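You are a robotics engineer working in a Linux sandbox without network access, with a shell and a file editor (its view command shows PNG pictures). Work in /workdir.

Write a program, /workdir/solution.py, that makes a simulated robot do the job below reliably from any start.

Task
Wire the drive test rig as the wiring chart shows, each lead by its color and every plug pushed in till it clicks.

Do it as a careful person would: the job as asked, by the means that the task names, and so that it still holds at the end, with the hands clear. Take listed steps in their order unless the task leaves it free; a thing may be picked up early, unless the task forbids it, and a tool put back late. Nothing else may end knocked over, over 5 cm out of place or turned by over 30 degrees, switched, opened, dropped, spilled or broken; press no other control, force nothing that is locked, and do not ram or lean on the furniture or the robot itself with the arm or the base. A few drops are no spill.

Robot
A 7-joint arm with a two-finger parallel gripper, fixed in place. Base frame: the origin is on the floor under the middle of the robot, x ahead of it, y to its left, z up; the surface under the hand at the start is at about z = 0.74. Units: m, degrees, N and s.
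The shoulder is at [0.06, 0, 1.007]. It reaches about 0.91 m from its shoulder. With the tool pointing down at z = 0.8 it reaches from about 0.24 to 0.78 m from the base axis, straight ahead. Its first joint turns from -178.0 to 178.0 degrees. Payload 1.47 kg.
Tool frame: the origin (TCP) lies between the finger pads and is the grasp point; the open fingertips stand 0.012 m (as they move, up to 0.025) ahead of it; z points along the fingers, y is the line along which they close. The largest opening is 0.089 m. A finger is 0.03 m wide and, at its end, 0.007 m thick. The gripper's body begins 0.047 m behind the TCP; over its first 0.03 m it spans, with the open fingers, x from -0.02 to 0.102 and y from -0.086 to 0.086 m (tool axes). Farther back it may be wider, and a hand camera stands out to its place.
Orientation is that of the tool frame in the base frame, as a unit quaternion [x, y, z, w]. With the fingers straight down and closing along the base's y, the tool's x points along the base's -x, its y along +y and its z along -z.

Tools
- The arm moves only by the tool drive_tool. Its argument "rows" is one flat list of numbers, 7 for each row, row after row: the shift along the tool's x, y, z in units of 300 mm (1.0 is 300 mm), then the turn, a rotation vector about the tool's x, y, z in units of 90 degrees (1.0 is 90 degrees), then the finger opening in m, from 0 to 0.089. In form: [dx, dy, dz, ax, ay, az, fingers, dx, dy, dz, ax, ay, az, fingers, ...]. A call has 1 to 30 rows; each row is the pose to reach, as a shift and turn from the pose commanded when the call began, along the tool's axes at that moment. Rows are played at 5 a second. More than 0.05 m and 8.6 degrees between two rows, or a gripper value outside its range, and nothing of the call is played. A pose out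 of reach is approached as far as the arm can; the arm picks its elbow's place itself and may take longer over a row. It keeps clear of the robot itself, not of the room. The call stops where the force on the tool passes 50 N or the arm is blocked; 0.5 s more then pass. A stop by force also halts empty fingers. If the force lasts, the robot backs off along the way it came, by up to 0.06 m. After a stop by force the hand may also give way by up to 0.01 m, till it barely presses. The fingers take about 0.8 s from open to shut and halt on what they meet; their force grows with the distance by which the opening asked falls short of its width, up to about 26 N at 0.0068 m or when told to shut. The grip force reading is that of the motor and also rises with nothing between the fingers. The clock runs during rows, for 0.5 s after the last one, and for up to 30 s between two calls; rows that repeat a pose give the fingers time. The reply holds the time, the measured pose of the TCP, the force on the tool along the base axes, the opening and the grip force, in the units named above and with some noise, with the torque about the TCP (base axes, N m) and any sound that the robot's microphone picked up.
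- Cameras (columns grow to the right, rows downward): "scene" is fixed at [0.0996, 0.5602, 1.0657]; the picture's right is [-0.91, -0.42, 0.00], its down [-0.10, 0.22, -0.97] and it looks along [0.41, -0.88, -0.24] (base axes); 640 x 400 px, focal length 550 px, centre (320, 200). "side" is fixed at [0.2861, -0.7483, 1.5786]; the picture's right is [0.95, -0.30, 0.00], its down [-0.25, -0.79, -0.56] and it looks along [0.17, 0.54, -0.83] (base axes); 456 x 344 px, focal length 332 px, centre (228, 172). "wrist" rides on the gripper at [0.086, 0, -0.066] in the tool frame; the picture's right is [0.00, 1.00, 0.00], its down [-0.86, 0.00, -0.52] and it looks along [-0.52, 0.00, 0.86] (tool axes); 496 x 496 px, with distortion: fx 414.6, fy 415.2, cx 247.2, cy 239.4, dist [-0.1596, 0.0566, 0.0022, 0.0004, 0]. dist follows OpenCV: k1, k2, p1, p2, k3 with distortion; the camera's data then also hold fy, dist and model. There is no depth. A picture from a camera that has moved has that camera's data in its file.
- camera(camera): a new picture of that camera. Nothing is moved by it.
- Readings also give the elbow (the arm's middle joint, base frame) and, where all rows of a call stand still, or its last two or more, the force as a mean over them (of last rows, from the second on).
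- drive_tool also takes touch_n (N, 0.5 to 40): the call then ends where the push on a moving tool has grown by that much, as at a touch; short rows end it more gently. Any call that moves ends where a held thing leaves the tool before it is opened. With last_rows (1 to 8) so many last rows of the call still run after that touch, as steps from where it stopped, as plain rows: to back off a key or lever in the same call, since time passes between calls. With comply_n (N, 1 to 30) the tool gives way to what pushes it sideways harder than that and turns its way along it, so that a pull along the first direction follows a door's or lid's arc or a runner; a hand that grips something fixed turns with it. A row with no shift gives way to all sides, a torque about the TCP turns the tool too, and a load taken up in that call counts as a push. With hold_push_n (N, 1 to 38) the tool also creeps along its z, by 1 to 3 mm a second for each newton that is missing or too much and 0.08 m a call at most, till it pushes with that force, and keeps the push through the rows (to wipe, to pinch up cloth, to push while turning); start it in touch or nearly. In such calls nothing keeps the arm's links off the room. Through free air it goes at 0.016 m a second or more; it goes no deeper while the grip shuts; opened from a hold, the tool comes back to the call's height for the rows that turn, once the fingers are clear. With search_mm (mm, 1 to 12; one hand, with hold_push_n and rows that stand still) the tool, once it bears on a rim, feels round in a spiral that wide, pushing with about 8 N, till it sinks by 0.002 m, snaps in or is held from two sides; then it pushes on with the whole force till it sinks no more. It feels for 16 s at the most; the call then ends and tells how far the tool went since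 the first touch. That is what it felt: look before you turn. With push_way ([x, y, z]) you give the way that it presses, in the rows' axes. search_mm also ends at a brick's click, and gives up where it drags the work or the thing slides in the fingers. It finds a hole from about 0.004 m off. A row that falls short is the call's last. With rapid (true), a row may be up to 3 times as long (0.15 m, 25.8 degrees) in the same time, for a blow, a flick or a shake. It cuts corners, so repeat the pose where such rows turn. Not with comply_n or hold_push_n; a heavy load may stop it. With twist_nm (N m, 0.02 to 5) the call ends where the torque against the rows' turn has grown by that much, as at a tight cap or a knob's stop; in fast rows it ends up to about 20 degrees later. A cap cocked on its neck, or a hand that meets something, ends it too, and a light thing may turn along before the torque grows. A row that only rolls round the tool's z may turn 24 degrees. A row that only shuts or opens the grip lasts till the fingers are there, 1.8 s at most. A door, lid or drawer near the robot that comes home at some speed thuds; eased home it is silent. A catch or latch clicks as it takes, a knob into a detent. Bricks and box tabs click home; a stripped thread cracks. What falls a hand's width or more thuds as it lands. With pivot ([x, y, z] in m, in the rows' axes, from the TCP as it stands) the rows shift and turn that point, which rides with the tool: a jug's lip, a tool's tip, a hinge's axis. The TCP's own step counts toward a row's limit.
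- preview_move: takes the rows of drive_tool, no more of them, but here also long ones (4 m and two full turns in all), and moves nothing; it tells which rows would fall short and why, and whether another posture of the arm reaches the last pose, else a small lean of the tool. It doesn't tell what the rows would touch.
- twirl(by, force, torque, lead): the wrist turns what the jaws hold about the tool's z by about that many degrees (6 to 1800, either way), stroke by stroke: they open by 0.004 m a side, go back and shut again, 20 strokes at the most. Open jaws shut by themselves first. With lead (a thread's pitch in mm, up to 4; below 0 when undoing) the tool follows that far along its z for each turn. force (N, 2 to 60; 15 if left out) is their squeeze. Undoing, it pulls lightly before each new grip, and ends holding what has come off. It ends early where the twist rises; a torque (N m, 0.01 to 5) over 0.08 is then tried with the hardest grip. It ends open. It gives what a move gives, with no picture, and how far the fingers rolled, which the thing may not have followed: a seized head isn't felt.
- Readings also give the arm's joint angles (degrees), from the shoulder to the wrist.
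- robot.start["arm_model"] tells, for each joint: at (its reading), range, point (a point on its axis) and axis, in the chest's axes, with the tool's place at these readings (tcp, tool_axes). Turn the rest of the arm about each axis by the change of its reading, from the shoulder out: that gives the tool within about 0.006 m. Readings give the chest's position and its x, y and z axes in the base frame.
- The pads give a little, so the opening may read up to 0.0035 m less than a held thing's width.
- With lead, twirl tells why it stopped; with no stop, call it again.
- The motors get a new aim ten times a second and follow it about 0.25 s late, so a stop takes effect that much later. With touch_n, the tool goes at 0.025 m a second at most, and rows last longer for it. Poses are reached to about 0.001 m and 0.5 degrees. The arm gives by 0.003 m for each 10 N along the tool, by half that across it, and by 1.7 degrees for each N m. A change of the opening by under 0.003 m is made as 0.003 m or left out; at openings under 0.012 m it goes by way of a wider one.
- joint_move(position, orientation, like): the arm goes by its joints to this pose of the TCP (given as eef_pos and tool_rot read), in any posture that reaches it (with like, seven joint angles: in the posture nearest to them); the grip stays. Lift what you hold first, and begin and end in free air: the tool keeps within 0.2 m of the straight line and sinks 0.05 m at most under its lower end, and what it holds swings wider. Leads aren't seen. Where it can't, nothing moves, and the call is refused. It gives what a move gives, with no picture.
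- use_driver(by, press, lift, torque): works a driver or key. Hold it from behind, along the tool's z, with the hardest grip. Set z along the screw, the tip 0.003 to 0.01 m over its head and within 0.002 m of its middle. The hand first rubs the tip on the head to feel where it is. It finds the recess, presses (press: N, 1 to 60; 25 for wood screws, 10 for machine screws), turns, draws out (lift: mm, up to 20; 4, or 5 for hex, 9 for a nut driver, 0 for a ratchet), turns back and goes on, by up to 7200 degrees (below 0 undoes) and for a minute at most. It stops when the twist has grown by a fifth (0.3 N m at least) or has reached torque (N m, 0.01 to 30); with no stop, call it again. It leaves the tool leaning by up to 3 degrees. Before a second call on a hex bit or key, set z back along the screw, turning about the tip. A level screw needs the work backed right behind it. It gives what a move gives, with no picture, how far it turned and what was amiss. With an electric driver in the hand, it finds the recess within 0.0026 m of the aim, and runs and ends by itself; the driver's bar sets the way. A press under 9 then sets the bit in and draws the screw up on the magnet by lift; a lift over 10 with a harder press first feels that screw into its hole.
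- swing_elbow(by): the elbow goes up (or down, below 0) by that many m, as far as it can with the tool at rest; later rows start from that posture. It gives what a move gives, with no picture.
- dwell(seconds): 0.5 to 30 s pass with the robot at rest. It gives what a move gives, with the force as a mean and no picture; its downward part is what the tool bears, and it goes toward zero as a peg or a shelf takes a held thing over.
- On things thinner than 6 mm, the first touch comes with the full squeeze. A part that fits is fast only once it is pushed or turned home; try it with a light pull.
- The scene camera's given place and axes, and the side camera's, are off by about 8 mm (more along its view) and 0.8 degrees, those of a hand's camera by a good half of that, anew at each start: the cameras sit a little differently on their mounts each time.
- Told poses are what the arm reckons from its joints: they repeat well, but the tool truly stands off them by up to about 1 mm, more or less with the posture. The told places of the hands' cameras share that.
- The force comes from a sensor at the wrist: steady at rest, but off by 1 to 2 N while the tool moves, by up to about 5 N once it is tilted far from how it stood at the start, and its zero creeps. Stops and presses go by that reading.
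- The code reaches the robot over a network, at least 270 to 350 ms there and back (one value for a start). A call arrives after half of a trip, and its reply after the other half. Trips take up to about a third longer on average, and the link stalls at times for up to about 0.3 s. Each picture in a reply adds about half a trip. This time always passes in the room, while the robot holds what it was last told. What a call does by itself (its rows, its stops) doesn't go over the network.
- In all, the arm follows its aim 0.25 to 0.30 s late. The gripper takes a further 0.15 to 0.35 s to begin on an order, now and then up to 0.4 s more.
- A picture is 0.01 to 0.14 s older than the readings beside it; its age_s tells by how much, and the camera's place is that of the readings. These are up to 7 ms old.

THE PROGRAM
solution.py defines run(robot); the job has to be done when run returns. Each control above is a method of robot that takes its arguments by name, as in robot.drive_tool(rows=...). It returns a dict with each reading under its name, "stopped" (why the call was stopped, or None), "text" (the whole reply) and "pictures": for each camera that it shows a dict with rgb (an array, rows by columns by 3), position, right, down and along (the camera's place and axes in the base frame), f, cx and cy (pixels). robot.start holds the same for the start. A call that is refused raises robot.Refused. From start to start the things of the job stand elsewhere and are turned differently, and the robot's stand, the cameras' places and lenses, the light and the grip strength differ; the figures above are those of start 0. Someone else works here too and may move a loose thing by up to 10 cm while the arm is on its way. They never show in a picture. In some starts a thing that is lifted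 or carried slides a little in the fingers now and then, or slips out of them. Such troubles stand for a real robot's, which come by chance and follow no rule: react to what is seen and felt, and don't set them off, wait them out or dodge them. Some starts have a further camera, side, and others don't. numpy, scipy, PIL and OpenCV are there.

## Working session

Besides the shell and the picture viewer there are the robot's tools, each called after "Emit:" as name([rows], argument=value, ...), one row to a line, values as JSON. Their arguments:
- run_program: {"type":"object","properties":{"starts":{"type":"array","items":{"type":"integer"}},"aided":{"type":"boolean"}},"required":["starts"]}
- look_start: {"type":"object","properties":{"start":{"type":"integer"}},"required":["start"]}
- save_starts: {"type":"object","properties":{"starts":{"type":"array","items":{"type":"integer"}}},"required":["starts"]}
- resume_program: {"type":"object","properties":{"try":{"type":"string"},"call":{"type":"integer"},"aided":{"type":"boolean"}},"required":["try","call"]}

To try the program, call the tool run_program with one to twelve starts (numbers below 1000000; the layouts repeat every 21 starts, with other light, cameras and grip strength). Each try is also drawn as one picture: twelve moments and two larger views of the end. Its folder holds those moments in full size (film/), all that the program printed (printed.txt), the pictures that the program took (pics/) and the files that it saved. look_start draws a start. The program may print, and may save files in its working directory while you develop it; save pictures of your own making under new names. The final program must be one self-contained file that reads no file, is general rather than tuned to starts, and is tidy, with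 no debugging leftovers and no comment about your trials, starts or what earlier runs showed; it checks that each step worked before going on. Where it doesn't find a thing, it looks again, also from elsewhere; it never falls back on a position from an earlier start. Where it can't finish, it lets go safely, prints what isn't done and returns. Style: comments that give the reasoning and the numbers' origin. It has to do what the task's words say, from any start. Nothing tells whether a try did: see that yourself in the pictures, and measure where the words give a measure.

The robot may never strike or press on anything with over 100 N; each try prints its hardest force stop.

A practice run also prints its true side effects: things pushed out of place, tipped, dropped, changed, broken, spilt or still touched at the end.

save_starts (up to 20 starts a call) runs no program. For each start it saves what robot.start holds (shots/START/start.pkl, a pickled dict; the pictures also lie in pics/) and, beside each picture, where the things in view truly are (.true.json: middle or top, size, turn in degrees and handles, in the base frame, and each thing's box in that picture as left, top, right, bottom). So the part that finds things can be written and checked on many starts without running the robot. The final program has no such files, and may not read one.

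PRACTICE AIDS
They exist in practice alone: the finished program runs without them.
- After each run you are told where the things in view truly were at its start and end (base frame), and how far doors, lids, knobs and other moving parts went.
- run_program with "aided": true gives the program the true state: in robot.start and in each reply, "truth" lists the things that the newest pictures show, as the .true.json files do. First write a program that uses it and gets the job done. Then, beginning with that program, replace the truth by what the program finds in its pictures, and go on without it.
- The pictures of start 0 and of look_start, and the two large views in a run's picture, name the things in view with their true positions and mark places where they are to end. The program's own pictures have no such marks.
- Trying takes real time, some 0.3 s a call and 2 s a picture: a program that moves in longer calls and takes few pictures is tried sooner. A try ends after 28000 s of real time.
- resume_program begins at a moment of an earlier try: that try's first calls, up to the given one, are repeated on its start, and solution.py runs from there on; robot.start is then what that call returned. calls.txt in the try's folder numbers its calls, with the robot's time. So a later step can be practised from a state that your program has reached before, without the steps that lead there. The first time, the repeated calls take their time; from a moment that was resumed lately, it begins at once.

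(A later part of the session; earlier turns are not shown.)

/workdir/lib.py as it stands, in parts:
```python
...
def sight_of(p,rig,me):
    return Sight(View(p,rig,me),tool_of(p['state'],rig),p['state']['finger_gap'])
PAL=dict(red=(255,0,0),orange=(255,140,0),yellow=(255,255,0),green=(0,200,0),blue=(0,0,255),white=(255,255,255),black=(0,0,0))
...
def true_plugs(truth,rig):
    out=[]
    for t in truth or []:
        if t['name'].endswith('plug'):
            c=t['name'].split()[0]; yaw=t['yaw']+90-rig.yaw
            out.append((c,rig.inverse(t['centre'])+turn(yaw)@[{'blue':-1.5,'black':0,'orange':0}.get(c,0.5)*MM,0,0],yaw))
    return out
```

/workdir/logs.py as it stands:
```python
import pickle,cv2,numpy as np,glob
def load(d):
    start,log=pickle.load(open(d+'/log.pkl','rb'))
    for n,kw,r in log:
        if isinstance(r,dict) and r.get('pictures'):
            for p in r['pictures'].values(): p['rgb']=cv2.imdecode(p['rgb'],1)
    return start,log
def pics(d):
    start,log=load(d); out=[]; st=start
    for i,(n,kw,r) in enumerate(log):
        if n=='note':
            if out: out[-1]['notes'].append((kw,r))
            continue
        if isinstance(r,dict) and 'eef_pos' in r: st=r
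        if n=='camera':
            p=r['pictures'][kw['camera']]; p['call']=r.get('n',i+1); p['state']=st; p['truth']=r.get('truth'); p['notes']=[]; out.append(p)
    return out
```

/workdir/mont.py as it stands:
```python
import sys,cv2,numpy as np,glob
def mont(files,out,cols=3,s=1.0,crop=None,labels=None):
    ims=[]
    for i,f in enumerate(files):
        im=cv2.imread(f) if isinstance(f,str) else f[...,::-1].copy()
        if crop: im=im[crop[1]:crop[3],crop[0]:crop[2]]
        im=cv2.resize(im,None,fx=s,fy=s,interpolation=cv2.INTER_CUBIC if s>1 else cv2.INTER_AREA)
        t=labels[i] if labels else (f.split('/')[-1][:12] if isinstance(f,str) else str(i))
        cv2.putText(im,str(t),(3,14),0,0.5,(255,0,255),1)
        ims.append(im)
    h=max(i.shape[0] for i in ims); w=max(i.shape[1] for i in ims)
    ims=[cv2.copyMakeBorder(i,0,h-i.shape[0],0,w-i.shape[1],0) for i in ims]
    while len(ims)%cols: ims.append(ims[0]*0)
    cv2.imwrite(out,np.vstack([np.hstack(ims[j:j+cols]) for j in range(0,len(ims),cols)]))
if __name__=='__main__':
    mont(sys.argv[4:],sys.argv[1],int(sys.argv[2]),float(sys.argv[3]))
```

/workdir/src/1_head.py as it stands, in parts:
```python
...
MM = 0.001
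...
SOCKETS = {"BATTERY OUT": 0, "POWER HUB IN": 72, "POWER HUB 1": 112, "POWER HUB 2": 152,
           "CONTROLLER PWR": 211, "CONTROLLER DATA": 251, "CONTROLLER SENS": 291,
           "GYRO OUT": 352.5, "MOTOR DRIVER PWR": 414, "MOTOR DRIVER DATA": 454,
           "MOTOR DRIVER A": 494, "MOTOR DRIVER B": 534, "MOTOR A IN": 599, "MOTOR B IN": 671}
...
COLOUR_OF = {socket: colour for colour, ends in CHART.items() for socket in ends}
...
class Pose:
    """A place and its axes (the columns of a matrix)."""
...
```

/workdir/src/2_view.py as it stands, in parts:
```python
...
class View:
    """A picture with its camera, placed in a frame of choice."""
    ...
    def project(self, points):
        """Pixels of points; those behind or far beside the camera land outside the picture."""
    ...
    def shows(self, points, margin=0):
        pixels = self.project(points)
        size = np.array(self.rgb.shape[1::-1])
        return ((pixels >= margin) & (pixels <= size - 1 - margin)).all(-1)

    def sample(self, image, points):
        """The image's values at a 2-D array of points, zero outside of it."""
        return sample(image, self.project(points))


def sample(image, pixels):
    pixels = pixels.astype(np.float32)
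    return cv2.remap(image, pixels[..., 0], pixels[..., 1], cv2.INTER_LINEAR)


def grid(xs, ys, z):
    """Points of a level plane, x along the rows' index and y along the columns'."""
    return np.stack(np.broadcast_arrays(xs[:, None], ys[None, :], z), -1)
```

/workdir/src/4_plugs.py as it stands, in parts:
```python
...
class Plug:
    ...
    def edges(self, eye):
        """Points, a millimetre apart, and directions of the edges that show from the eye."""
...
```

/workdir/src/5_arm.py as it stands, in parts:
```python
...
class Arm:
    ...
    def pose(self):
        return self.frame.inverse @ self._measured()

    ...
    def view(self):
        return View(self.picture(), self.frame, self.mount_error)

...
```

View /workdir/v/b.png

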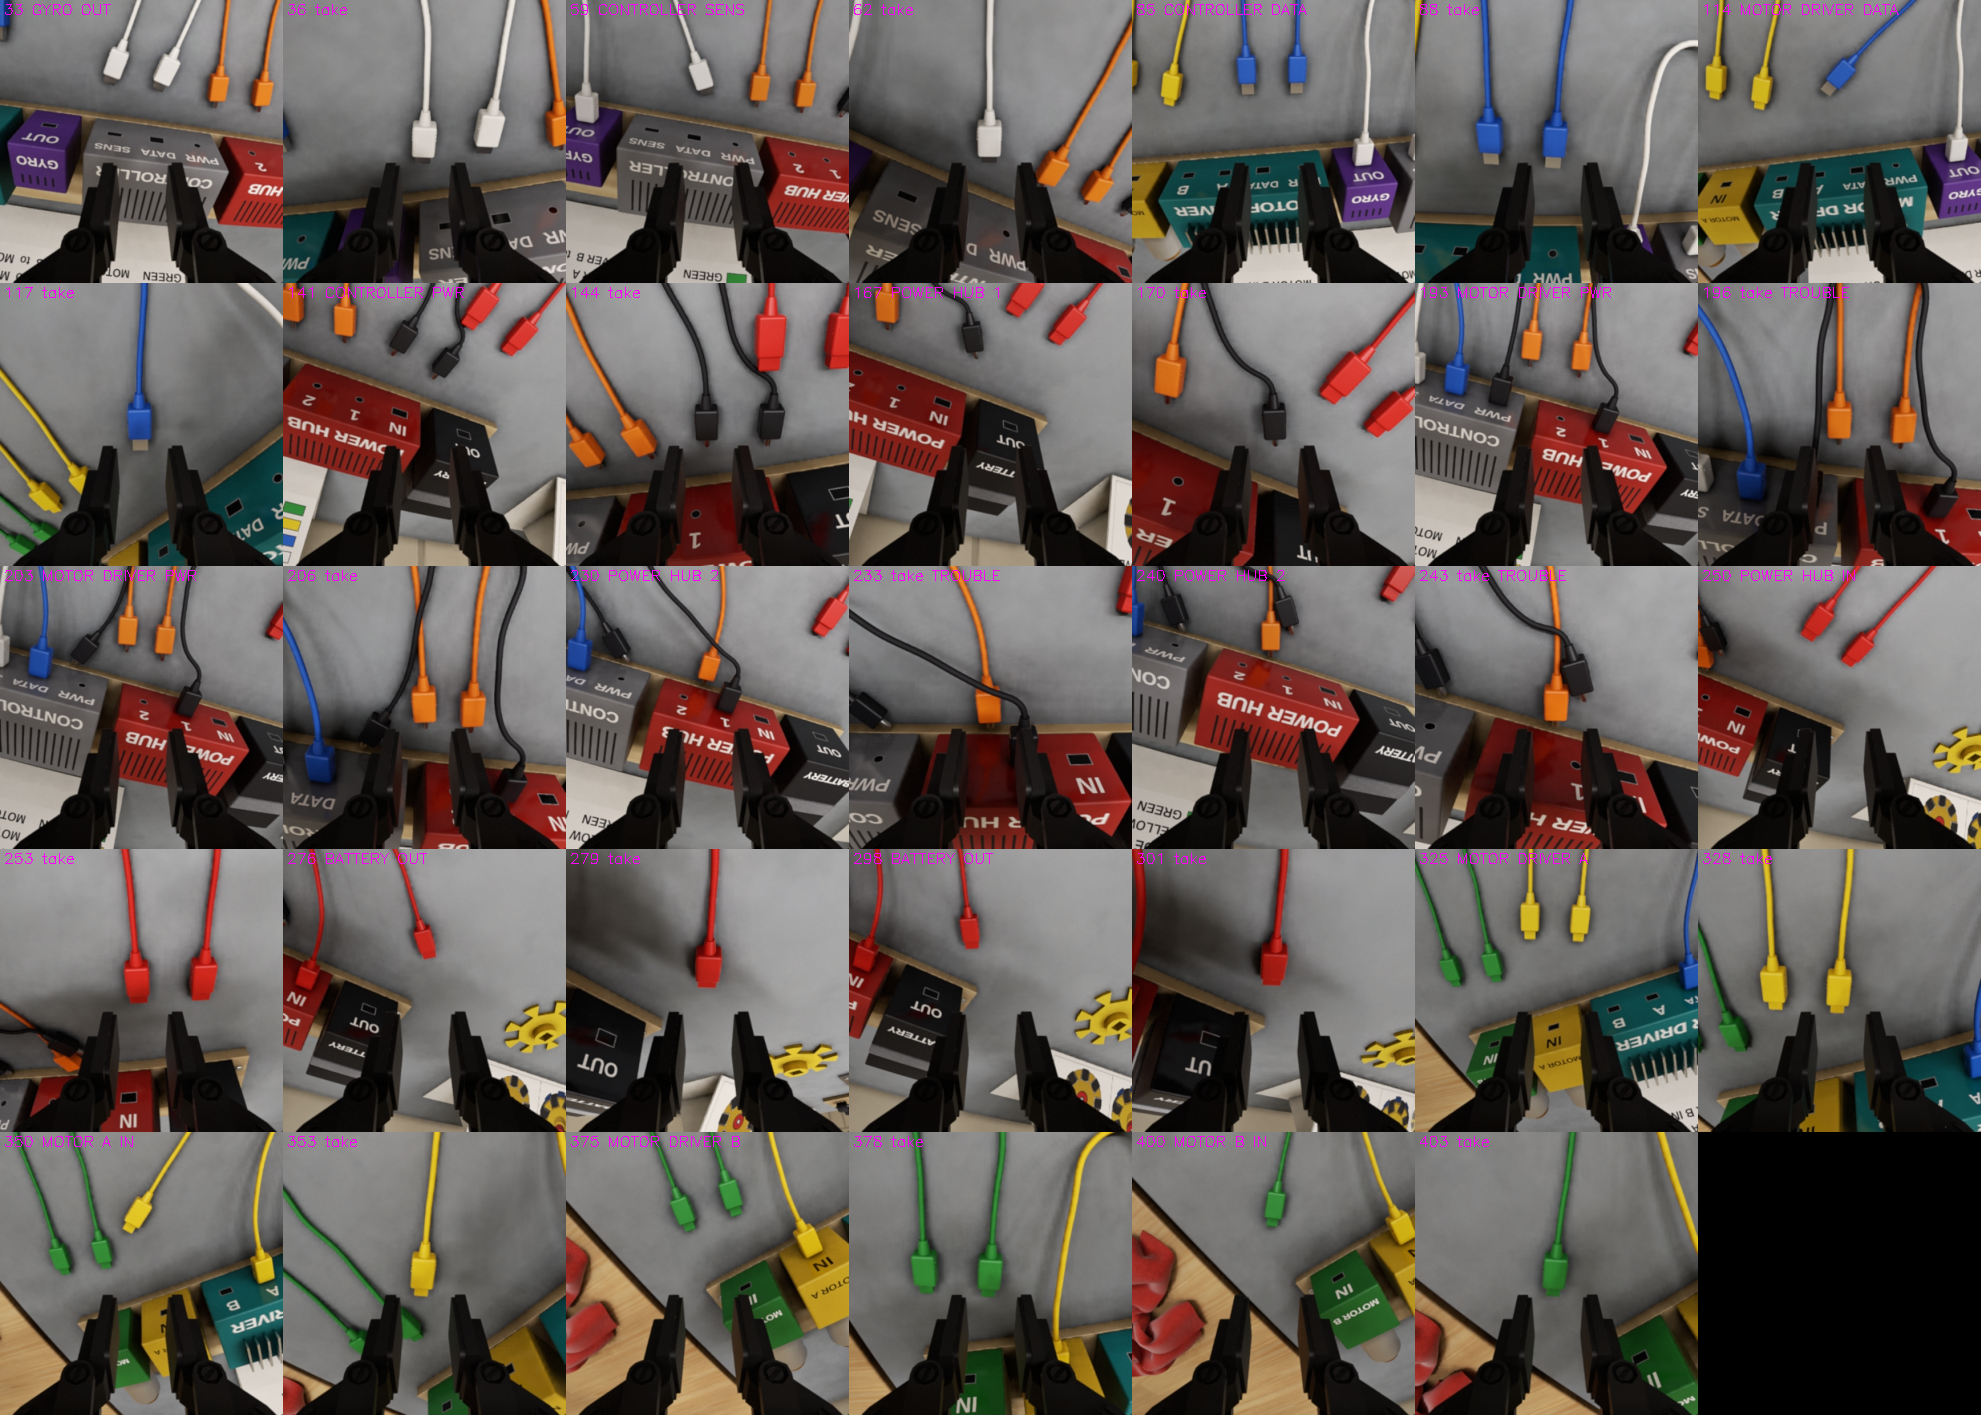

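View /workdir/v/a.png

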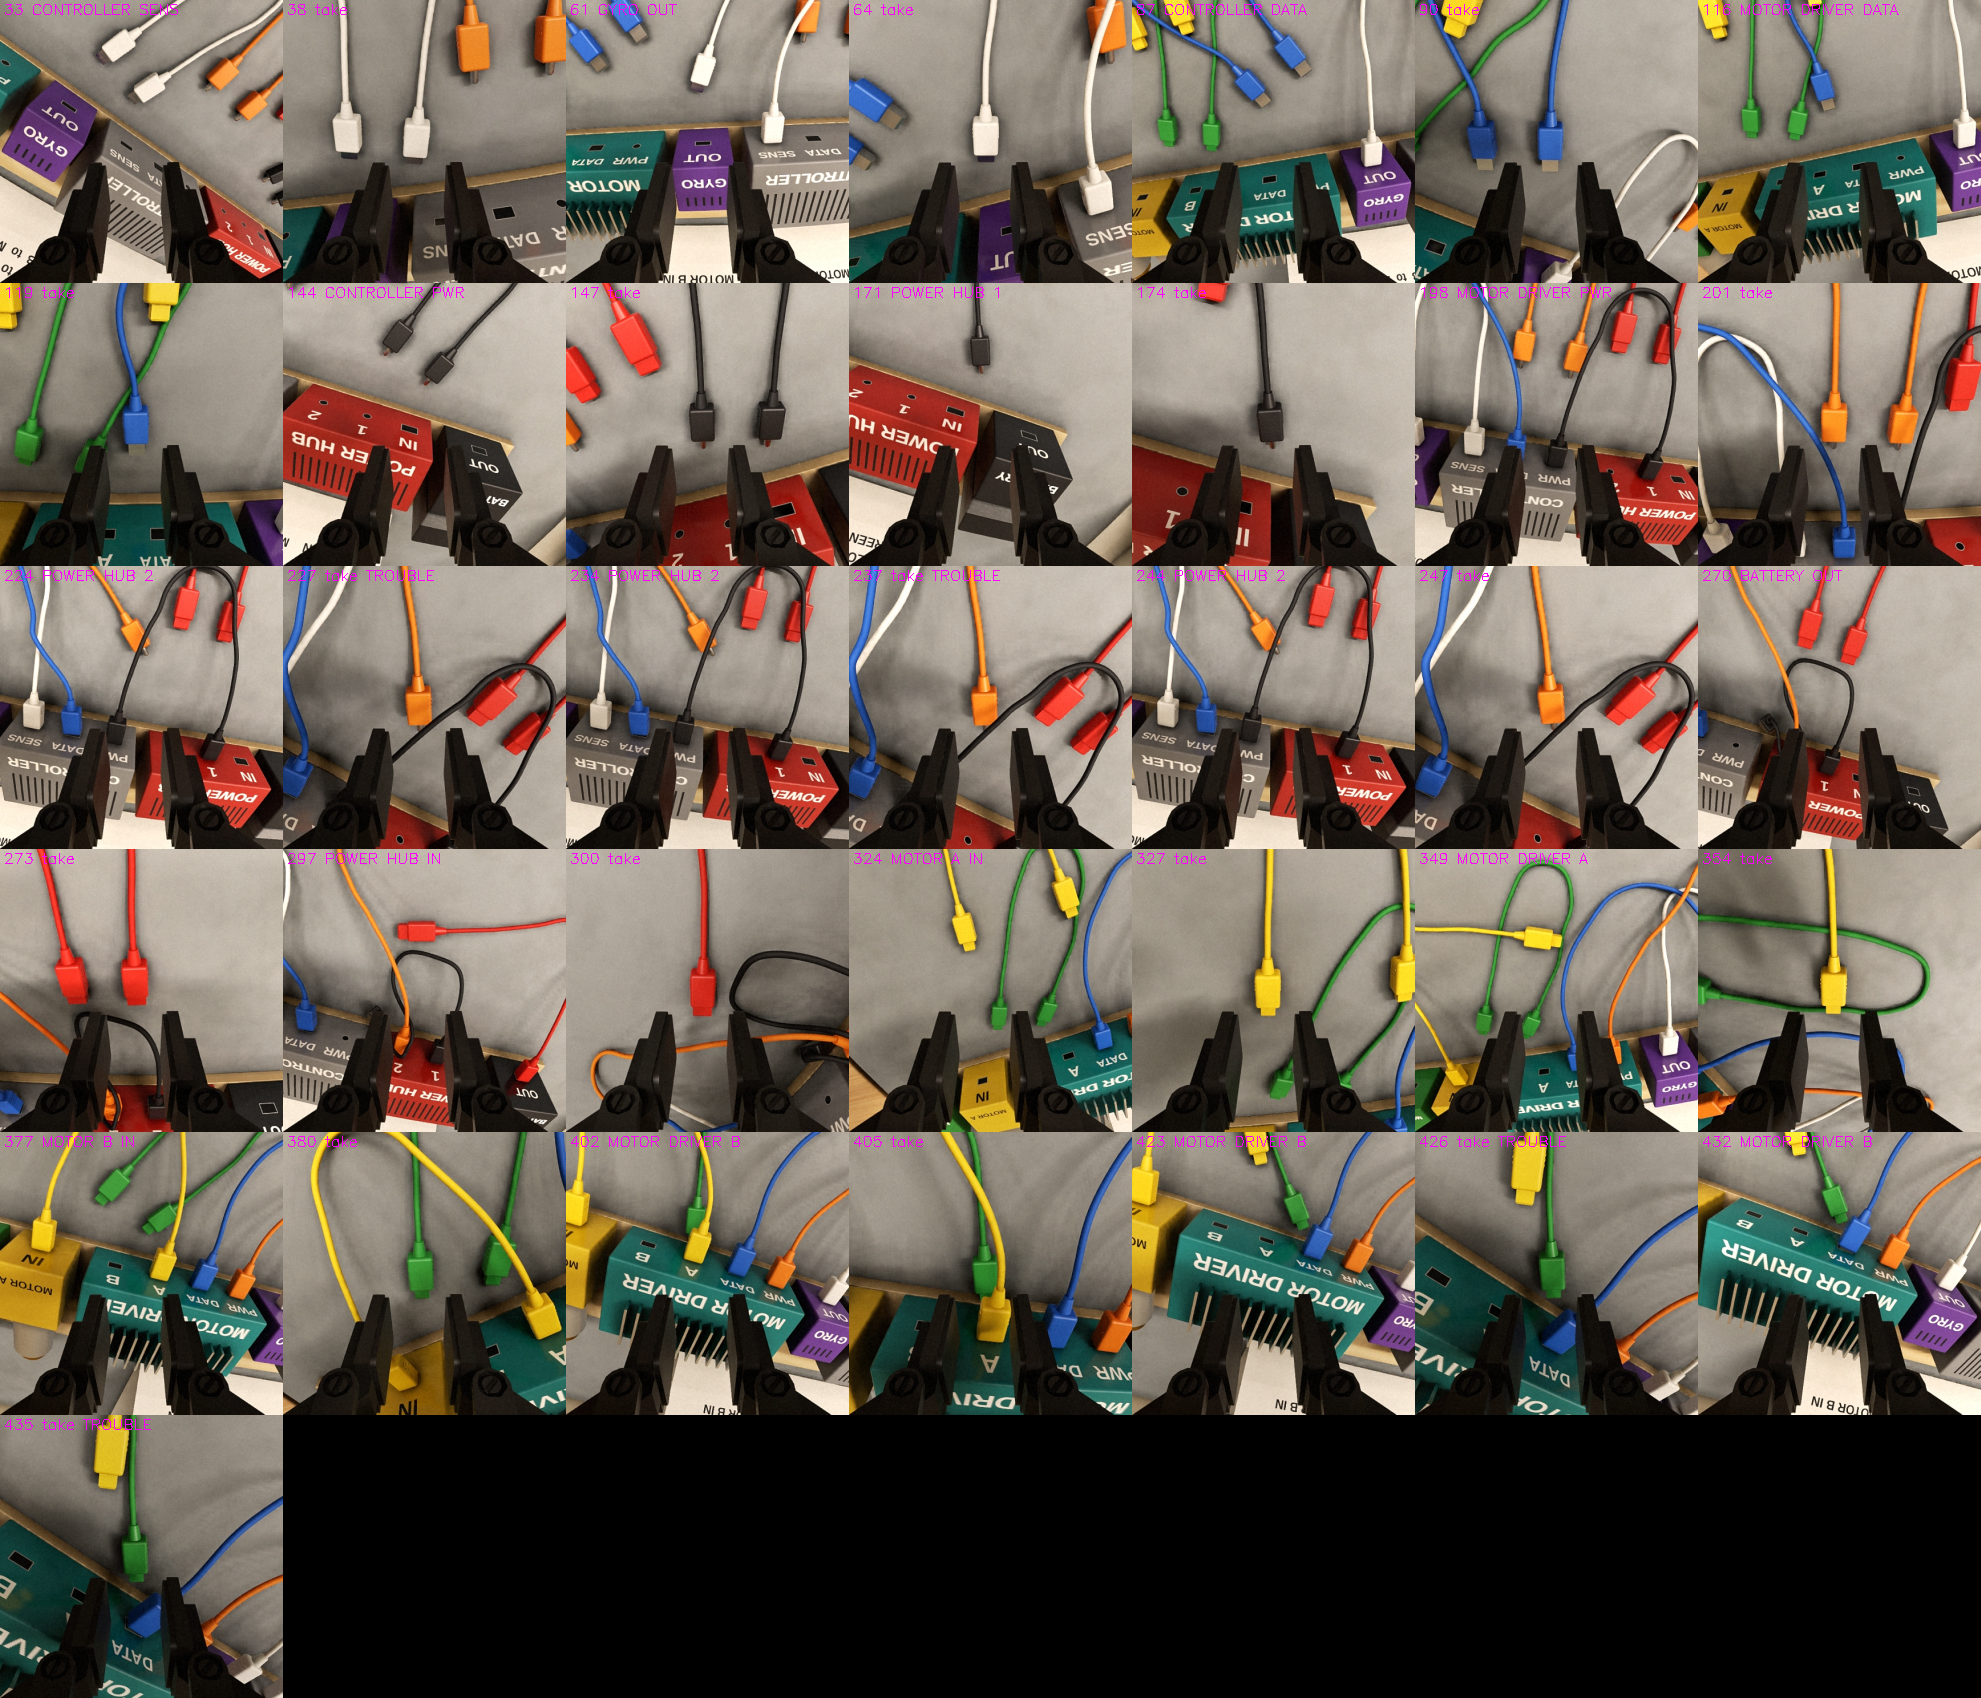

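```bash
cd /workdir && cat >> lib.py <<'E'
def unplain(x):
    if isinstance(x,tuple) and x and x[0]=='Pose': return Pose(x[1],x[2])
    if isinstance(x,tuple) and x and x[0]=='Plug': return Plug(x[1],unplain(x[2]),x[3])
    if isinstance(x,list): return [unplain(v) for v in x]
    if isinstance(x,dict): return {k:unplain(v) for k,v in x.items()}
    return x
def notes(d,key):
    return [unplain(r) for n,k,r in load(d)[1] if n=='note' and k==key]
def calib(d):
    c=notes(d,'calibrated')[-1]; return c[0],c[1]
def mosaic(P,rig,me,z=0.006):
    pts=grid(np.arange(0.05,-0.38,-MM),np.arange(0.13,-0.8,-MM),z)
    best=np.full(pts.shape[:2],9.); im=np.zeros(pts.shape[:2]+(3,),np.uint8)
    for p in P:
        s=sight_of(p,rig,me); v=s.view
        d=np.linalg.norm(pts-v.pose.at,axis=-1)+5*(v.sample(s.unhidden,pts)<0.99)+20*~v.shows(pts)
        k=d<best; im[k]=v.sample(v.rgb,pts)[k]; best[k]=d[k]
    for x in (0,100,200,300): cv2.line(im,(0,50+x),(12,50+x),(255,0,255))
    for n,s in SOCKETS.items(): cv2.circle(im,(int(130+s),50),4,PAL[COLOUR_OF[n]],-1)
    return im
E
cat > t_mos.py <<'E'
from lib import *
import sys
ims=[];lab=[]
for d in sys.argv[1:]:
    P=pics(d); rig,me=calib(d)
    ims+=[mosaic(P[:4],rig,me),mosaic(P[-4:],rig,me,0.015)]; lab+=[d[5:]]*2
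mont(ims,'v/a.png',2,1,labels=lab)
E
python t_mos.py runs/009_start{0,4,5,8}
```

```text
(no output)
```

View /workdir/v/a.png

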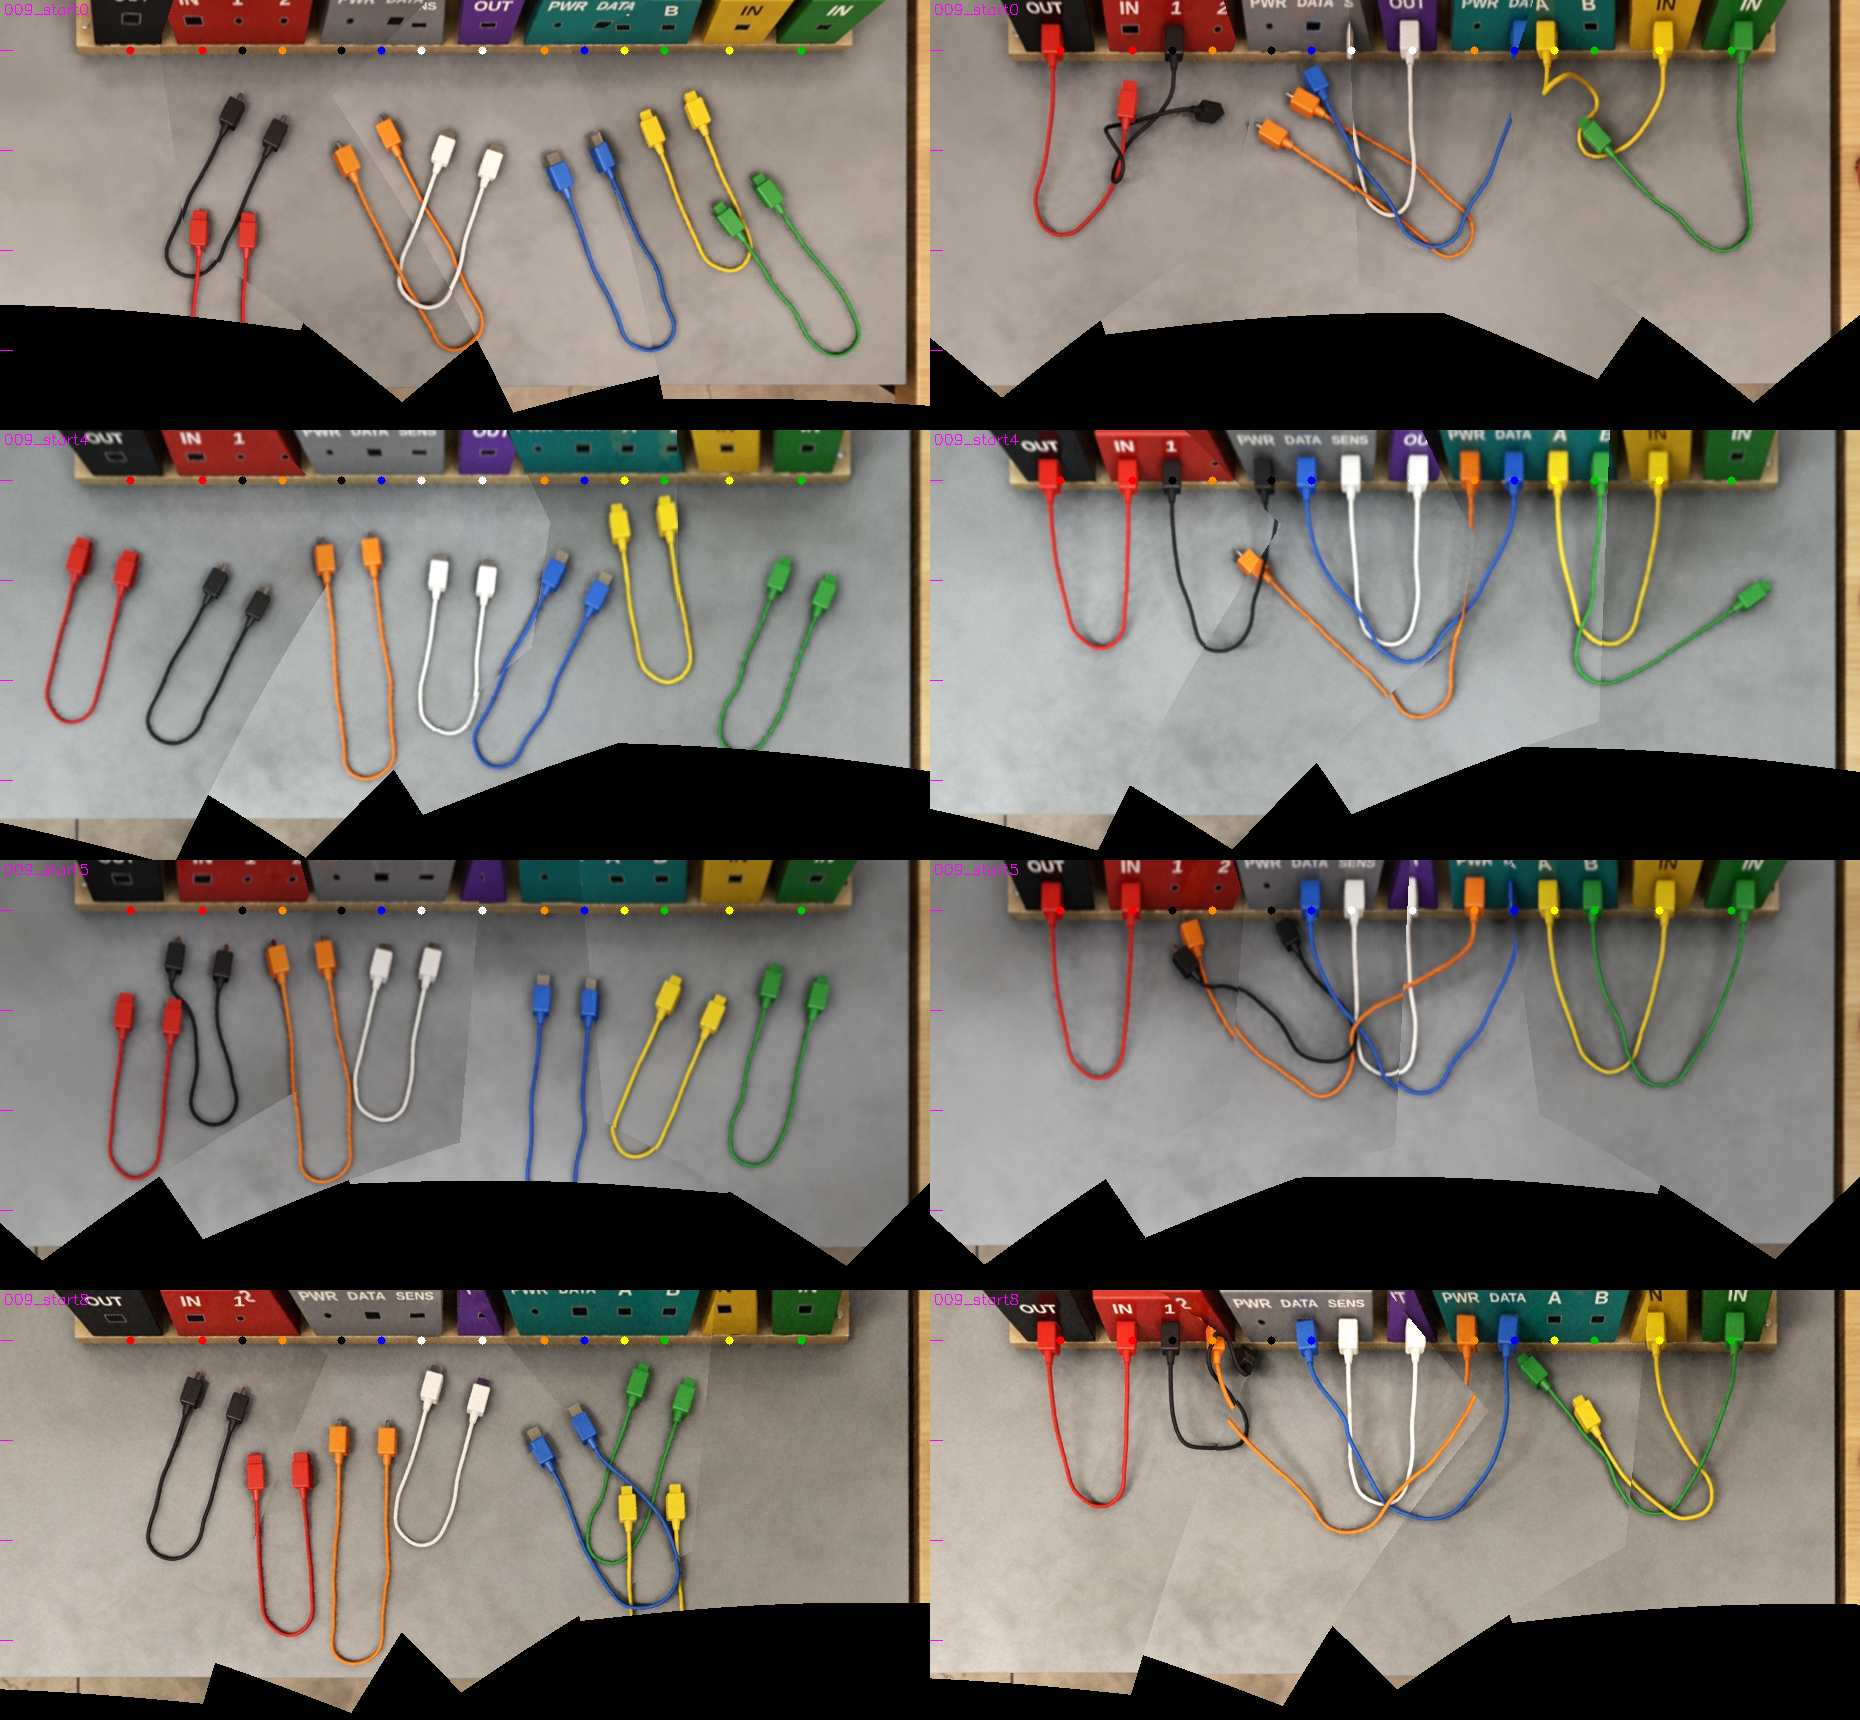

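```bash
cd /workdir && grep -n -A62 'connect MOTOR B IN' runs/009_start4/log.txt | cut -c1-250 | head -64; echo; grep -v '^      #' runs/009_start5/log.txt | grep -A48 'connect BATTERY' | cut -c1-200 | head -62
```

```text
597:connect MOTOR B IN [green<[-111.9 -692.5    6.5] y-50.0 p-0.0 r0.0>0.80]
598-swings 0 {1: 43.983, -1: inf} 1
599-      #380 drive t=578.5 p=[0.2288, -0.5737, 0.9002] F=[-0.71, -0.16, 0.26] gap=0.0259 q=[-63, 29, -13, 90, 7, 62, 156]  
600-      #381 joint t=581.3 p=[0.2201, -0.428, 0.9591] F=[-0.6, -0.2, -0.1] gap=0.0259 q=[-150, -9, 77, 120, 9, 62, 173]  
601-      #382 preview_move would fall short: row 1, 2, 3, 4, 5, 6, 7, 8, 9 (row 1: joint 1 at its end (1 is at the shoulder); short by 0.038 m and 6.0 degrees; another posture of the arm reaches the last pose)
602-swings 8 {1: 39.134, -1: 69.041} 1
603-      #383 preview_move would fall short: row 1, 2, 3, 4, 5, 6, 7, 8, 9 (row 1: joint 1 at its end (1 is at the shoulder); short by 0.024 m and 4.0 degrees; another posture of the arm reaches the last pose)
604-      #384 drive t=583.2 p=[0.2204, -0.4279, 0.9593] F=[-0.45, -0.1, -0.06] gap=0.0259 q=[-150, -9, 77, 120, 9, 62, 173]  
605-      #385 joint t=584.3 p=[0.2204, -0.4279, 0.9592] F=[-0.5, -0.1, -0.1] gap=0.0259 q=[-150, -9, 77, 120, 9, 62, 173]  
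606-      #386 preview_move would fall short: row 1, 2, 3, 4, 5, 6, 7, 8, 9 (row 1: joint 1 at its end (1 is at the shoulder); short by 0.025 m and 4.0 degrees; another posture of the arm reaches the last pose)
607-swings 15 {1: 34.894, -1: 56.302} 1
608-      #387 preview_move would fall short: row 1, 2, 3, 4, 5, 6, 7, 8, 9 (row 1: joint 1 at its end (1 is at the shoulder); short by 0.004 m and 1.0 degrees; another posture of the arm reaches the last pose)
609-      #388 drive t=586.2 p=[0.2204, -0.4279, 0.9592] F=[-0.44, -0.11, -0.05] gap=0.0259 q=[-150, -9, 77, 120, 9, 62, 173]  
610-      #389 joint t=587.3 p=[0.2204, -0.4279, 0.9592] F=[-0.4, -0.1, 0.0] gap=0.0259 q=[-150, -9, 77, 120, 9, 62, 173]  
611-      #390 preview_move would fall short: row 1, 2, 3, 4, 5, 6, 7, 8, 9 (row 1: joint 1 at its end (1 is at the shoulder); short by 0.004 m and 1.0 degrees; another posture of the arm reaches the last pose)
612-swings 20 {1: 31.729, -1: 49.825} 1
613-      #391 preview_move would fall short: row 2, 3, 4, 5, 6, 7, 8, 9 (row 2: joint 1 at its end (1 is at the shoulder); short by 0.058 m and 12.0 degrees; another posture of the arm reaches the last pose)
614-      #392 drive t=589.1 p=[0.2204, -0.4279, 0.9592] F=[-0.43, -0.11, -0.07] gap=0.0259 q=[-150, -9, 77, 120, 9, 62, 173]  
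615-      #393 joint t=590.1 p=[0.2204, -0.4279, 0.9593] F=[-0.5, -0.1, 0.0] gap=0.0259 q=[-150, -9, 77, 120, 9, 62, 173]  
616-      #394 preview_move would fall short: row 2, 3, 4, 5, 6, 7, 8, 9 (row 2: joint 1 at its end (1 is at the shoulder); short by 0.058 m and 12.0 degrees; another posture of the arm reaches the last pose)
617-swings 25 {1: 28.293, -1: 44.100} 1
618-      #395 preview_move would fall short: row 2, 3, 4, 5, 6, 7, 8, 9 (row 2: joint 1 at its end (1 is at the shoulder); short by 0.024 m and 5.0 degrees; another posture of the arm reaches the last pose)
619-      #396 drive t=591.9 p=[0.2204, -0.4279, 0.9592] F=[-0.44, -0.09, -0.05] gap=0.0259 q=[-150, -9, 77, 120, 9, 62, 173]  
620-      #397 joint t=593.0 p=[0.2204, -0.4279, 0.9593] F=[-0.4, -0.1, -0.1] gap=0.0259 q=[-150, -9, 77, 120, 9, 62, 173]  
621-      #398 preview_move would fall short: row 2, 3, 4, 5, 6, 7, 8, 9 (row 2: joint 1 at its end (1 is at the shoulder); short by 0.024 m and 5.0 degrees; another posture of the arm reaches the last pose)
622-swings 30 {1: 24.479, -1: 38.663} 1
623-      #399 preview_move would fall short: row 6, 7, 8, 9 (row 6: joint 1 at its end (1 is at the shoulder); short by 0.015 m and 13.0 degrees; another posture of the arm reaches the last pose)
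624-      #400 drive t=594.9 p=[0.2204, -0.4279, 0.9593] F=[-0.47, -0.09, -0.03] gap=0.0259 q=[-150, -9, 77, 120, 9, 62, 173]  
625-      #401 joint t=596.0 p=[0.2204, -0.4279, 0.9593] F=[-0.5, -0.1, 0.0] gap=0.0259 q=[-150, -9, 77, 120, 9, 62, 173]  
626-      #402 preview_move would fall short: row 6, 7, 8, 9 (row 6: joint 1 at its end (1 is at the shoulder); short by 0.015 m and 13.0 degrees; another posture of the arm reaches the last pose)
627-TROUBLE green no posture takes the plug to its socket
628-      #403 drive t=597.3 p=[0.2204, -0.4279, 0.9593] F=[-0.46, -0.09, -0.01] gap=0.0259 q=[-150, -9, 77, 120, 9, 62, 173]  
629-      #404 drive t=598.3 p=[0.2204, -0.4279, 0.9592] F=[-0.46, -0.09, -0.01] gap=0.0259 q=[-150, -9, 77, 120, 9, 62, 173]  
630-      #405 preview_move would fall short: row 2, 3 (row 2: joint 1 at its end (1 is at the shoulder); short by 0.044 m and 4.0 degrees; another posture of the arm reaches the last pose)
631-      #406 drive t=599.7 p=[0.2204, -0.4279, 0.9593] F=[-0.46, -0.1, -0.01] gap=0.0259 q=[-150, -9, 77, 120, 9, 62, 173]  
632-      #407 joint t=600.8 p=[0.2204, -0.4279, 0.9592] F=[-0.5, -0.1, 0.0] gap=0.0259 q=[-150, -9, 77, 120, 9, 62, 173]  
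633-      #408 drive t=602.4 p=[0.2236, -0.4617, 0.9462] F=[-0.8, -0.1, 0.4] gap=0.0259 q=[-175, -33, 93, 113, 35, 69, 150]  {'out of reach, approached as far as the arm can': 'row 3 (row 3: joint 1 at its end (1 is at the shoulder); short by 0.028 m
634-TROUBLE green the hand did not get there (out of reach)
635-      #409 drive t=603.5 p=[0.2238, -0.4615, 0.9464] F=[-0.7, 0.06, 0.34] gap=0.0259 q=[-175, -32, 92, 113, 35, 69, 150]  
636-      #410 drive t=604.5 p=[0.2238, -0.4615, 0.9464] F=[-0.68, 0.06, 0.36] gap=0.0259 q=[-175, -33, 92, 113, 35, 69, 150]  
637-      #411 preview_move would fall short: row 2 (row 2: joint 1 at its end (1 is at the shoulder); short by 0.125 m and 12.0 degrees; another posture of the arm reaches the last pose)
638-      #412 drive t=605.9 p=[0.2238, -0.4615, 0.9464] F=[-0.69, 0.05, 0.35] gap=0.0259 q=[-175, -33, 92, 113, 35, 69, 150]  
639-      #413 joint t=607.4 p=[0.2202, -0.4275, 0.9595] F=[-0.7, -0.3, 0.2] gap=0.0259 q=[-148, -9, 76, 120, 10, 62, 172]  
640-      #414 drive t=608.9 p=[0.2241, -0.4617, 0.9461] F=[-0.6, -0.2, 0.1] gap=0.0259 q=[-176, -35, 92, 112, 37, 71, 149]  {'out of reach, approached as far as the arm can': 'row 3 (row 3: joint 1 at its end (1 is at the shoulder); short by 0.032 m
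641-TROUBLE green the hand did not get there (out of reach)
642-      #415 drive t=610.0 p=[0.2239, -0.4616, 0.9463] F=[-0.57, -0.1, 0.08] gap=0.0259 q=[-176, -35, 92, 112, 37, 71, 149]  
643-      #416 drive t=611.0 p=[0.2239, -0.4616, 0.9463] F=[-0.58, -0.11, 0.06] gap=0.0259 q=[-176, -35, 92, 112, 37, 71, 149]  
644-      #417 preview_move every row is in reach
645-      #418 drive t=613.3 p=[0.215, -0.4594, 1.0137] F=[-0.3, -0.3, 0.5] gap=0.0887 q=[-171, -28, 85, 106, 29, 77, 136]  
646-      #419 camera 
647-      #420 preview_move every row is in reach
648-      #421 drive t=616.1 p=[0.3504, -0.3276, 1.0139] F=[-1.0, -0.3, 0.5] gap=0.0887 q=[-135, -35, 70, 116, 34, 80, 130]  
649-      #422 camera 
650-      #423 preview_move every row is in reach
651-      #424 drive t=619.0 p=[0.4948, -0.2003, 1.013] F=[-0.4, 0.3, 0.4] gap=0.0887 q=[-125, -37, 81, 107, 37, 82, 130]  
652-      #425 camera 
653-      #426 preview_move every row is in reach
654-      #427 drive t=621.8 p=[0.6456, -0.0675, 1.013] F=[-0.3, -0.4, 0.3] gap=0.0887 q=[-140, -45, 104, 76, 43, 90, 134]  
655-      #428 camera 

connect BATTERY OUT [red<[-88.8  18.    6.5] y50.0 p0.0 r0.0>0.91]
swings 0 {1: inf, -1: inf} -1
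swings 8 {1: inf, -1: inf} -1
swings 15 {1: inf, -1: inf} -1
swings 20 {1: inf, -1: 15.623} -1
take red<[-89.3  17.7   6.3] y46.7 p-1.2 r-0.4>0.88 0.49083737
held red<[-46.6  -0.6  41.6] y-0.2 p3.1 r0.1>0.00 0.41986457 [ 0.0005  0.0008  0.0012  0.     -2.9348 -0.    ] <[-61.   -1.4  63.7] y-0.2 p-19.9 r0.4>
mouth [ 0.   -0.08 -0.47]
push -7.000 [ 8.49 -0.43  0.5 ] [3.15 0.9  0.34] None
push -5.000 [ 8.49 -0.43  0.5 ] [ 6.04  2.14 -0.23] None
push -3.000 [ 8.39 -0.43  0.4 ] [ 9.94  4.12 -1.33] None
push -1.000 [ 7.99 -0.33  0.4 ] [13.68  7.29 -3.17] None
push 1.000 [ 7.39 -0.24  0.3 ] [18.35 10.41 -5.16] None
TROUBLE red the plug did not go in
connect BATTERY OUT [red<[-67.8   7.4   6.5] y40.0 p0.0 r0.0>0.87]
swings 0 {1: inf, -1: inf} -1
swings 8 {1: inf, -1: inf} -1
swings 15 {1: inf, -1: inf} -1
swings 20 {1: inf, -1: 15.623} -1
take red<[-68.7   6.8   5.5] y35.2 p-0.9 r-0.7>0.83 0.49339366
held red<[-46.9   0.9  43.6] y-0.2 p1.1 r-0.1>0.00 0.40497586 [ 0.0008  0.0008  0.002   0.     -1.0596  0.    ] <[-60.6   0.2  67.1] y-0.2 p-19.9 r0.0>
mouth [ 0.   -0.09 -0.51]
push -7.000 [ 7.58 -0.01 -0.52] [ 1.29 -0.21 -0.69] None
push -5.000 [ 6.38 -0.51 -0.72] [ 3.52  0.45 -1.85] None
push -3.000 [ 6.18 -0.61 -0.82] [ 6.95  2.74 -3.25] None
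push -1.000 [ 5.88 -0.51 -0.92] [11.93  5.61 -4.73] None
push 1.000 [ 5.68 -0.71 -1.02] [14.33  7.08 -5.46] None
push 3.000 [ 2.98 -0.32 -1.12] [13.05  5.63 -4.53] None
push 5.000 [ 2.48 -0.42 -1.12] [15.82  7.93 -5.79] None
push 7.000 [-1.52 -0.62 -0.82] [12.31  6.01 -4.19] snap
pull 0 [-1.22 -0.32 -0.62] [ 1.13 -0.41 -0.03] None
pull 1.500 [-1.12 -0.22 -0.52] [-2.72 -2.88  0.9 ] None
pull 3 [-1.12 -0.22 -0.52] [-4.04 -3.13  1.1 ] None
pull 0 [-1.22 -0.32 -0.62] [ 0.22 -0.39 -0.1 ] None
seated BATTERY OUT red<[-14.5   0.9  42.5] y-0.0 p0.0 r0.0>0.00 0.41620234
connect MOTOR DRIVER A [yellow<[ -87.9 -537.8    6.5] y-20.0 p-0.0 r0.0>0.92, yellow<[-107.7 -581.3    6.5] y-20.0 p-0.0 r0.0>0.90]
swings 0 {1: 33.397, -1: 2.623} -1
take yellow<[ -88.5 -538.2    6.4] y-23.6 p-0.2 r0.2>0.91 0.5113151
held yellow<[ -45.9 -492.9   42.9] y-0.2 p-1.5 r0.1>0.00 0.44319996 [ 0.0008  0.0012 -0.0001 -0.      1.8351  0.    ] <[ -51.2 -494.2   64.2] y-0.2 p-0.2 r0.1>
mouth [ 0.    0.21 -0.08]
push -7.000 [7.69 0.05 0.3 ] [3.64 0.04 0.57] None
push -5.000 [7.09 0.65 0.2 ] [ 5.91 -0.07 -0.43] None
push -3.000 [6.59 0.75 0.1 ] [ 7.92  0.76 -1.38] None
push -1.000 [5.29 0.65 0.4 ] [10.22  1.33 -2.6 ] None
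push 1.000 [4.39 0.85 0.3 ] [13.69  1.22 -5.28] None
push 3.000 [0.19 0.54 0.3 ] [ 8.78  0.88 -3.22] snap
pull 0 [0.19 0.44 0.3 ] [1.46 1.42 1.74] None
pull 1.500 [0.29 0.54 0.3 ] [-1.89  1.41  3.61] None
pull 3 [0.39 0.54 0.4 ] [-6.78  1.07  6.03] None
pull 0 [0.29 0.44 0.3 ] [1.07 2.22 1.98] None
seated MOTOR DRIVER A yellow<[ -13.  -493.3   42.5] y-0.0 p0.0 r0.0>0.00 0.48097426
connect MOTOR A IN [yellow<[ -98.7 -587.9    6.5] y-50.0 p-0.0 r0.0>0.92]
swings 0 {1: inf, -1: 14.274} -1
take yellow<[ -99.5 -587.8    6.3] y-54.8 p0.2 r0.1>0.89 0.49091792
held yellow<[ -44.7 -597.5   42.1] y-0.2 p-0.6 r0.2>0.00 0.37130222 [ 0.002   0.0011 -0.0002 -0.      0.5664  0.    ] <[ -51.  -598.6   63.2] y-0.2 p0.0 r0.1>
mouth [ 0.   -0.19 -0.17]
push -7.000 [ 7.83 -0.01  0.87] [ 2.38 -0.44  2.  ] None
push -5.000 [6.93 0.19 0.67] [ 5.   -0.21  1.25] None
push -3.000 [6.33 0.19 0.67] [ 8.16  0.23 -0.43] None
push -1.000 [5.03 0.19 1.07] [10.31 -0.37 -1.63] None
push 1.000 [4.23 0.29 0.67] [12.93  0.12 -2.84] None
push 3.000 [0.13 0.18 0.77] [ 7.91 -0.24 -0.21] snap
```

```bash
cd /workdir && cat > t_held.py <<'E'
from lib import *
import sys
ims=[];lab=[]
for d in sys.argv[1:]:
    P=pics(d); rig,me=calib(d)
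    for p in P:
        for k,v in p['notes']:
            if k=='held':
                pl,q,dev,tool=unplain(v)[:4]; view=View(p,rig,me)
                im=cv2.resize(p['rgb'],None,fx=2,fy=2,interpolation=cv2.INTER_CUBIC)
                pts,_=pl.edges(view.pose.at)
                for u in (view.project(pl.pose(pts))+0.5)*2-0.5: im[int(round(u[1])),int(round(u[0]))]=(0,255,255)
                ims.append(im[520:960,370:630]); lab.append('%d %.2f %.1f %.1f %.0f'%(p['call'],q,dev[0]*1000,dev[2]*1000,dev[4]))
                T=[(np.linalg.norm(at-pl.pose.at),at) for c,at,yaw in true_plugs(p['truth'],rig) if c==pl.colour]
                if T: print(d[-3:],p['call'],pl.colour,'fit-true',((pl.pose.at-min(T,key=lambda x:x[0])[1])/MM).round(1),'dev',(dev[:3]/MM).round(1),dev[4].round(1),[t['tilt'] for t in p['truth'] if t['name']==pl.colour+' plug'])
mont(ims[:28],'v/a.png',7,1,labels=lab)
E
python t_held.py runs/009_start{0,5}
```

```text
rt0 41 white fit-true [ 0.2 -1.4  0.8] dev [ 1.3 -0.5  1.1] 6.0 [87, 90]
rt0 67 white fit-true [-0.5 -1.2  2.3] dev [ 0.9 -0.6  1.4] 4.7 [88, 90]
rt0 93 blue fit-true [ 1.7 -0.1  0.3] dev [ 0.7 -0.3  0.9] 2.4 [90, 90]
rt0 121 blue fit-true [ 1.1 -1.   1.2] dev [ 1.2 -0.1  0.6] 2.6 [90, 90]
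rt0 150 black fit-true [ 1.6 -0.1  0.2] dev [ 0.9 -0.6  0.6] 2.6 [90, 90]
rt0 177 black fit-true [ 2.2  0.2 -0.1] dev [ 0.8 -0.   0.1] 2.8 [90, 90]
rt0 253 red fit-true [1.3 0.1 1. ] dev [ 1.2 -0.5  0.2] 2.4 [90, 90]
rt0 292 red fit-true [-22.3  -0.1  -1.6] dev [-2.2 -0.3 -2.4] 2.6 [90, 88]
rt5 41 white fit-true [ 0.2  1.1 -0.7] dev [ 0.4  1.2 -0.2] 3.6 [90, 90]
rt5 67 white fit-true [ 0.5  1.1 -1.3] dev [-0.2  1.3 -0.5] 3.1 [90, 90]
rt5 93 blue fit-true [ 1.   1.2 -1.7] dev [-0.8  1.3  0. ] 2.4 [90, 90]
rt5 122 blue fit-true [ 0.6  1.2 -1.1] dev [0.1 1.  0.8] 2.9 [89, 90]
rt5 149 black fit-true [ 0.3  1.9 -1.6] dev [-0.2  1.4  1. ] 4.1 [90, 90]
rt5 175 black fit-true [ 1.2  1.9 -1.9] dev [-0.7  1.2 -0.2] 3.7 [90, 89]
rt5 211 orange fit-true [ 2.2  1.4 -1.8] dev [-0.1  0.9 -0.1] -1.3 [90, 90]
rt5 258 red fit-true [ 0.6  1.6 -0.6] dev [0.4 0.6 0.7] 0.3 [90, 91]
rt5 284 red fit-true [ 1.6  1.5 -0.6] dev [0.5 0.8 1.2] -2.9 [90, 90]
rt5 306 red fit-true [ 2.3  1.  -0.6] dev [0.8 0.8 2. ] -1.1 [90, 90]
```

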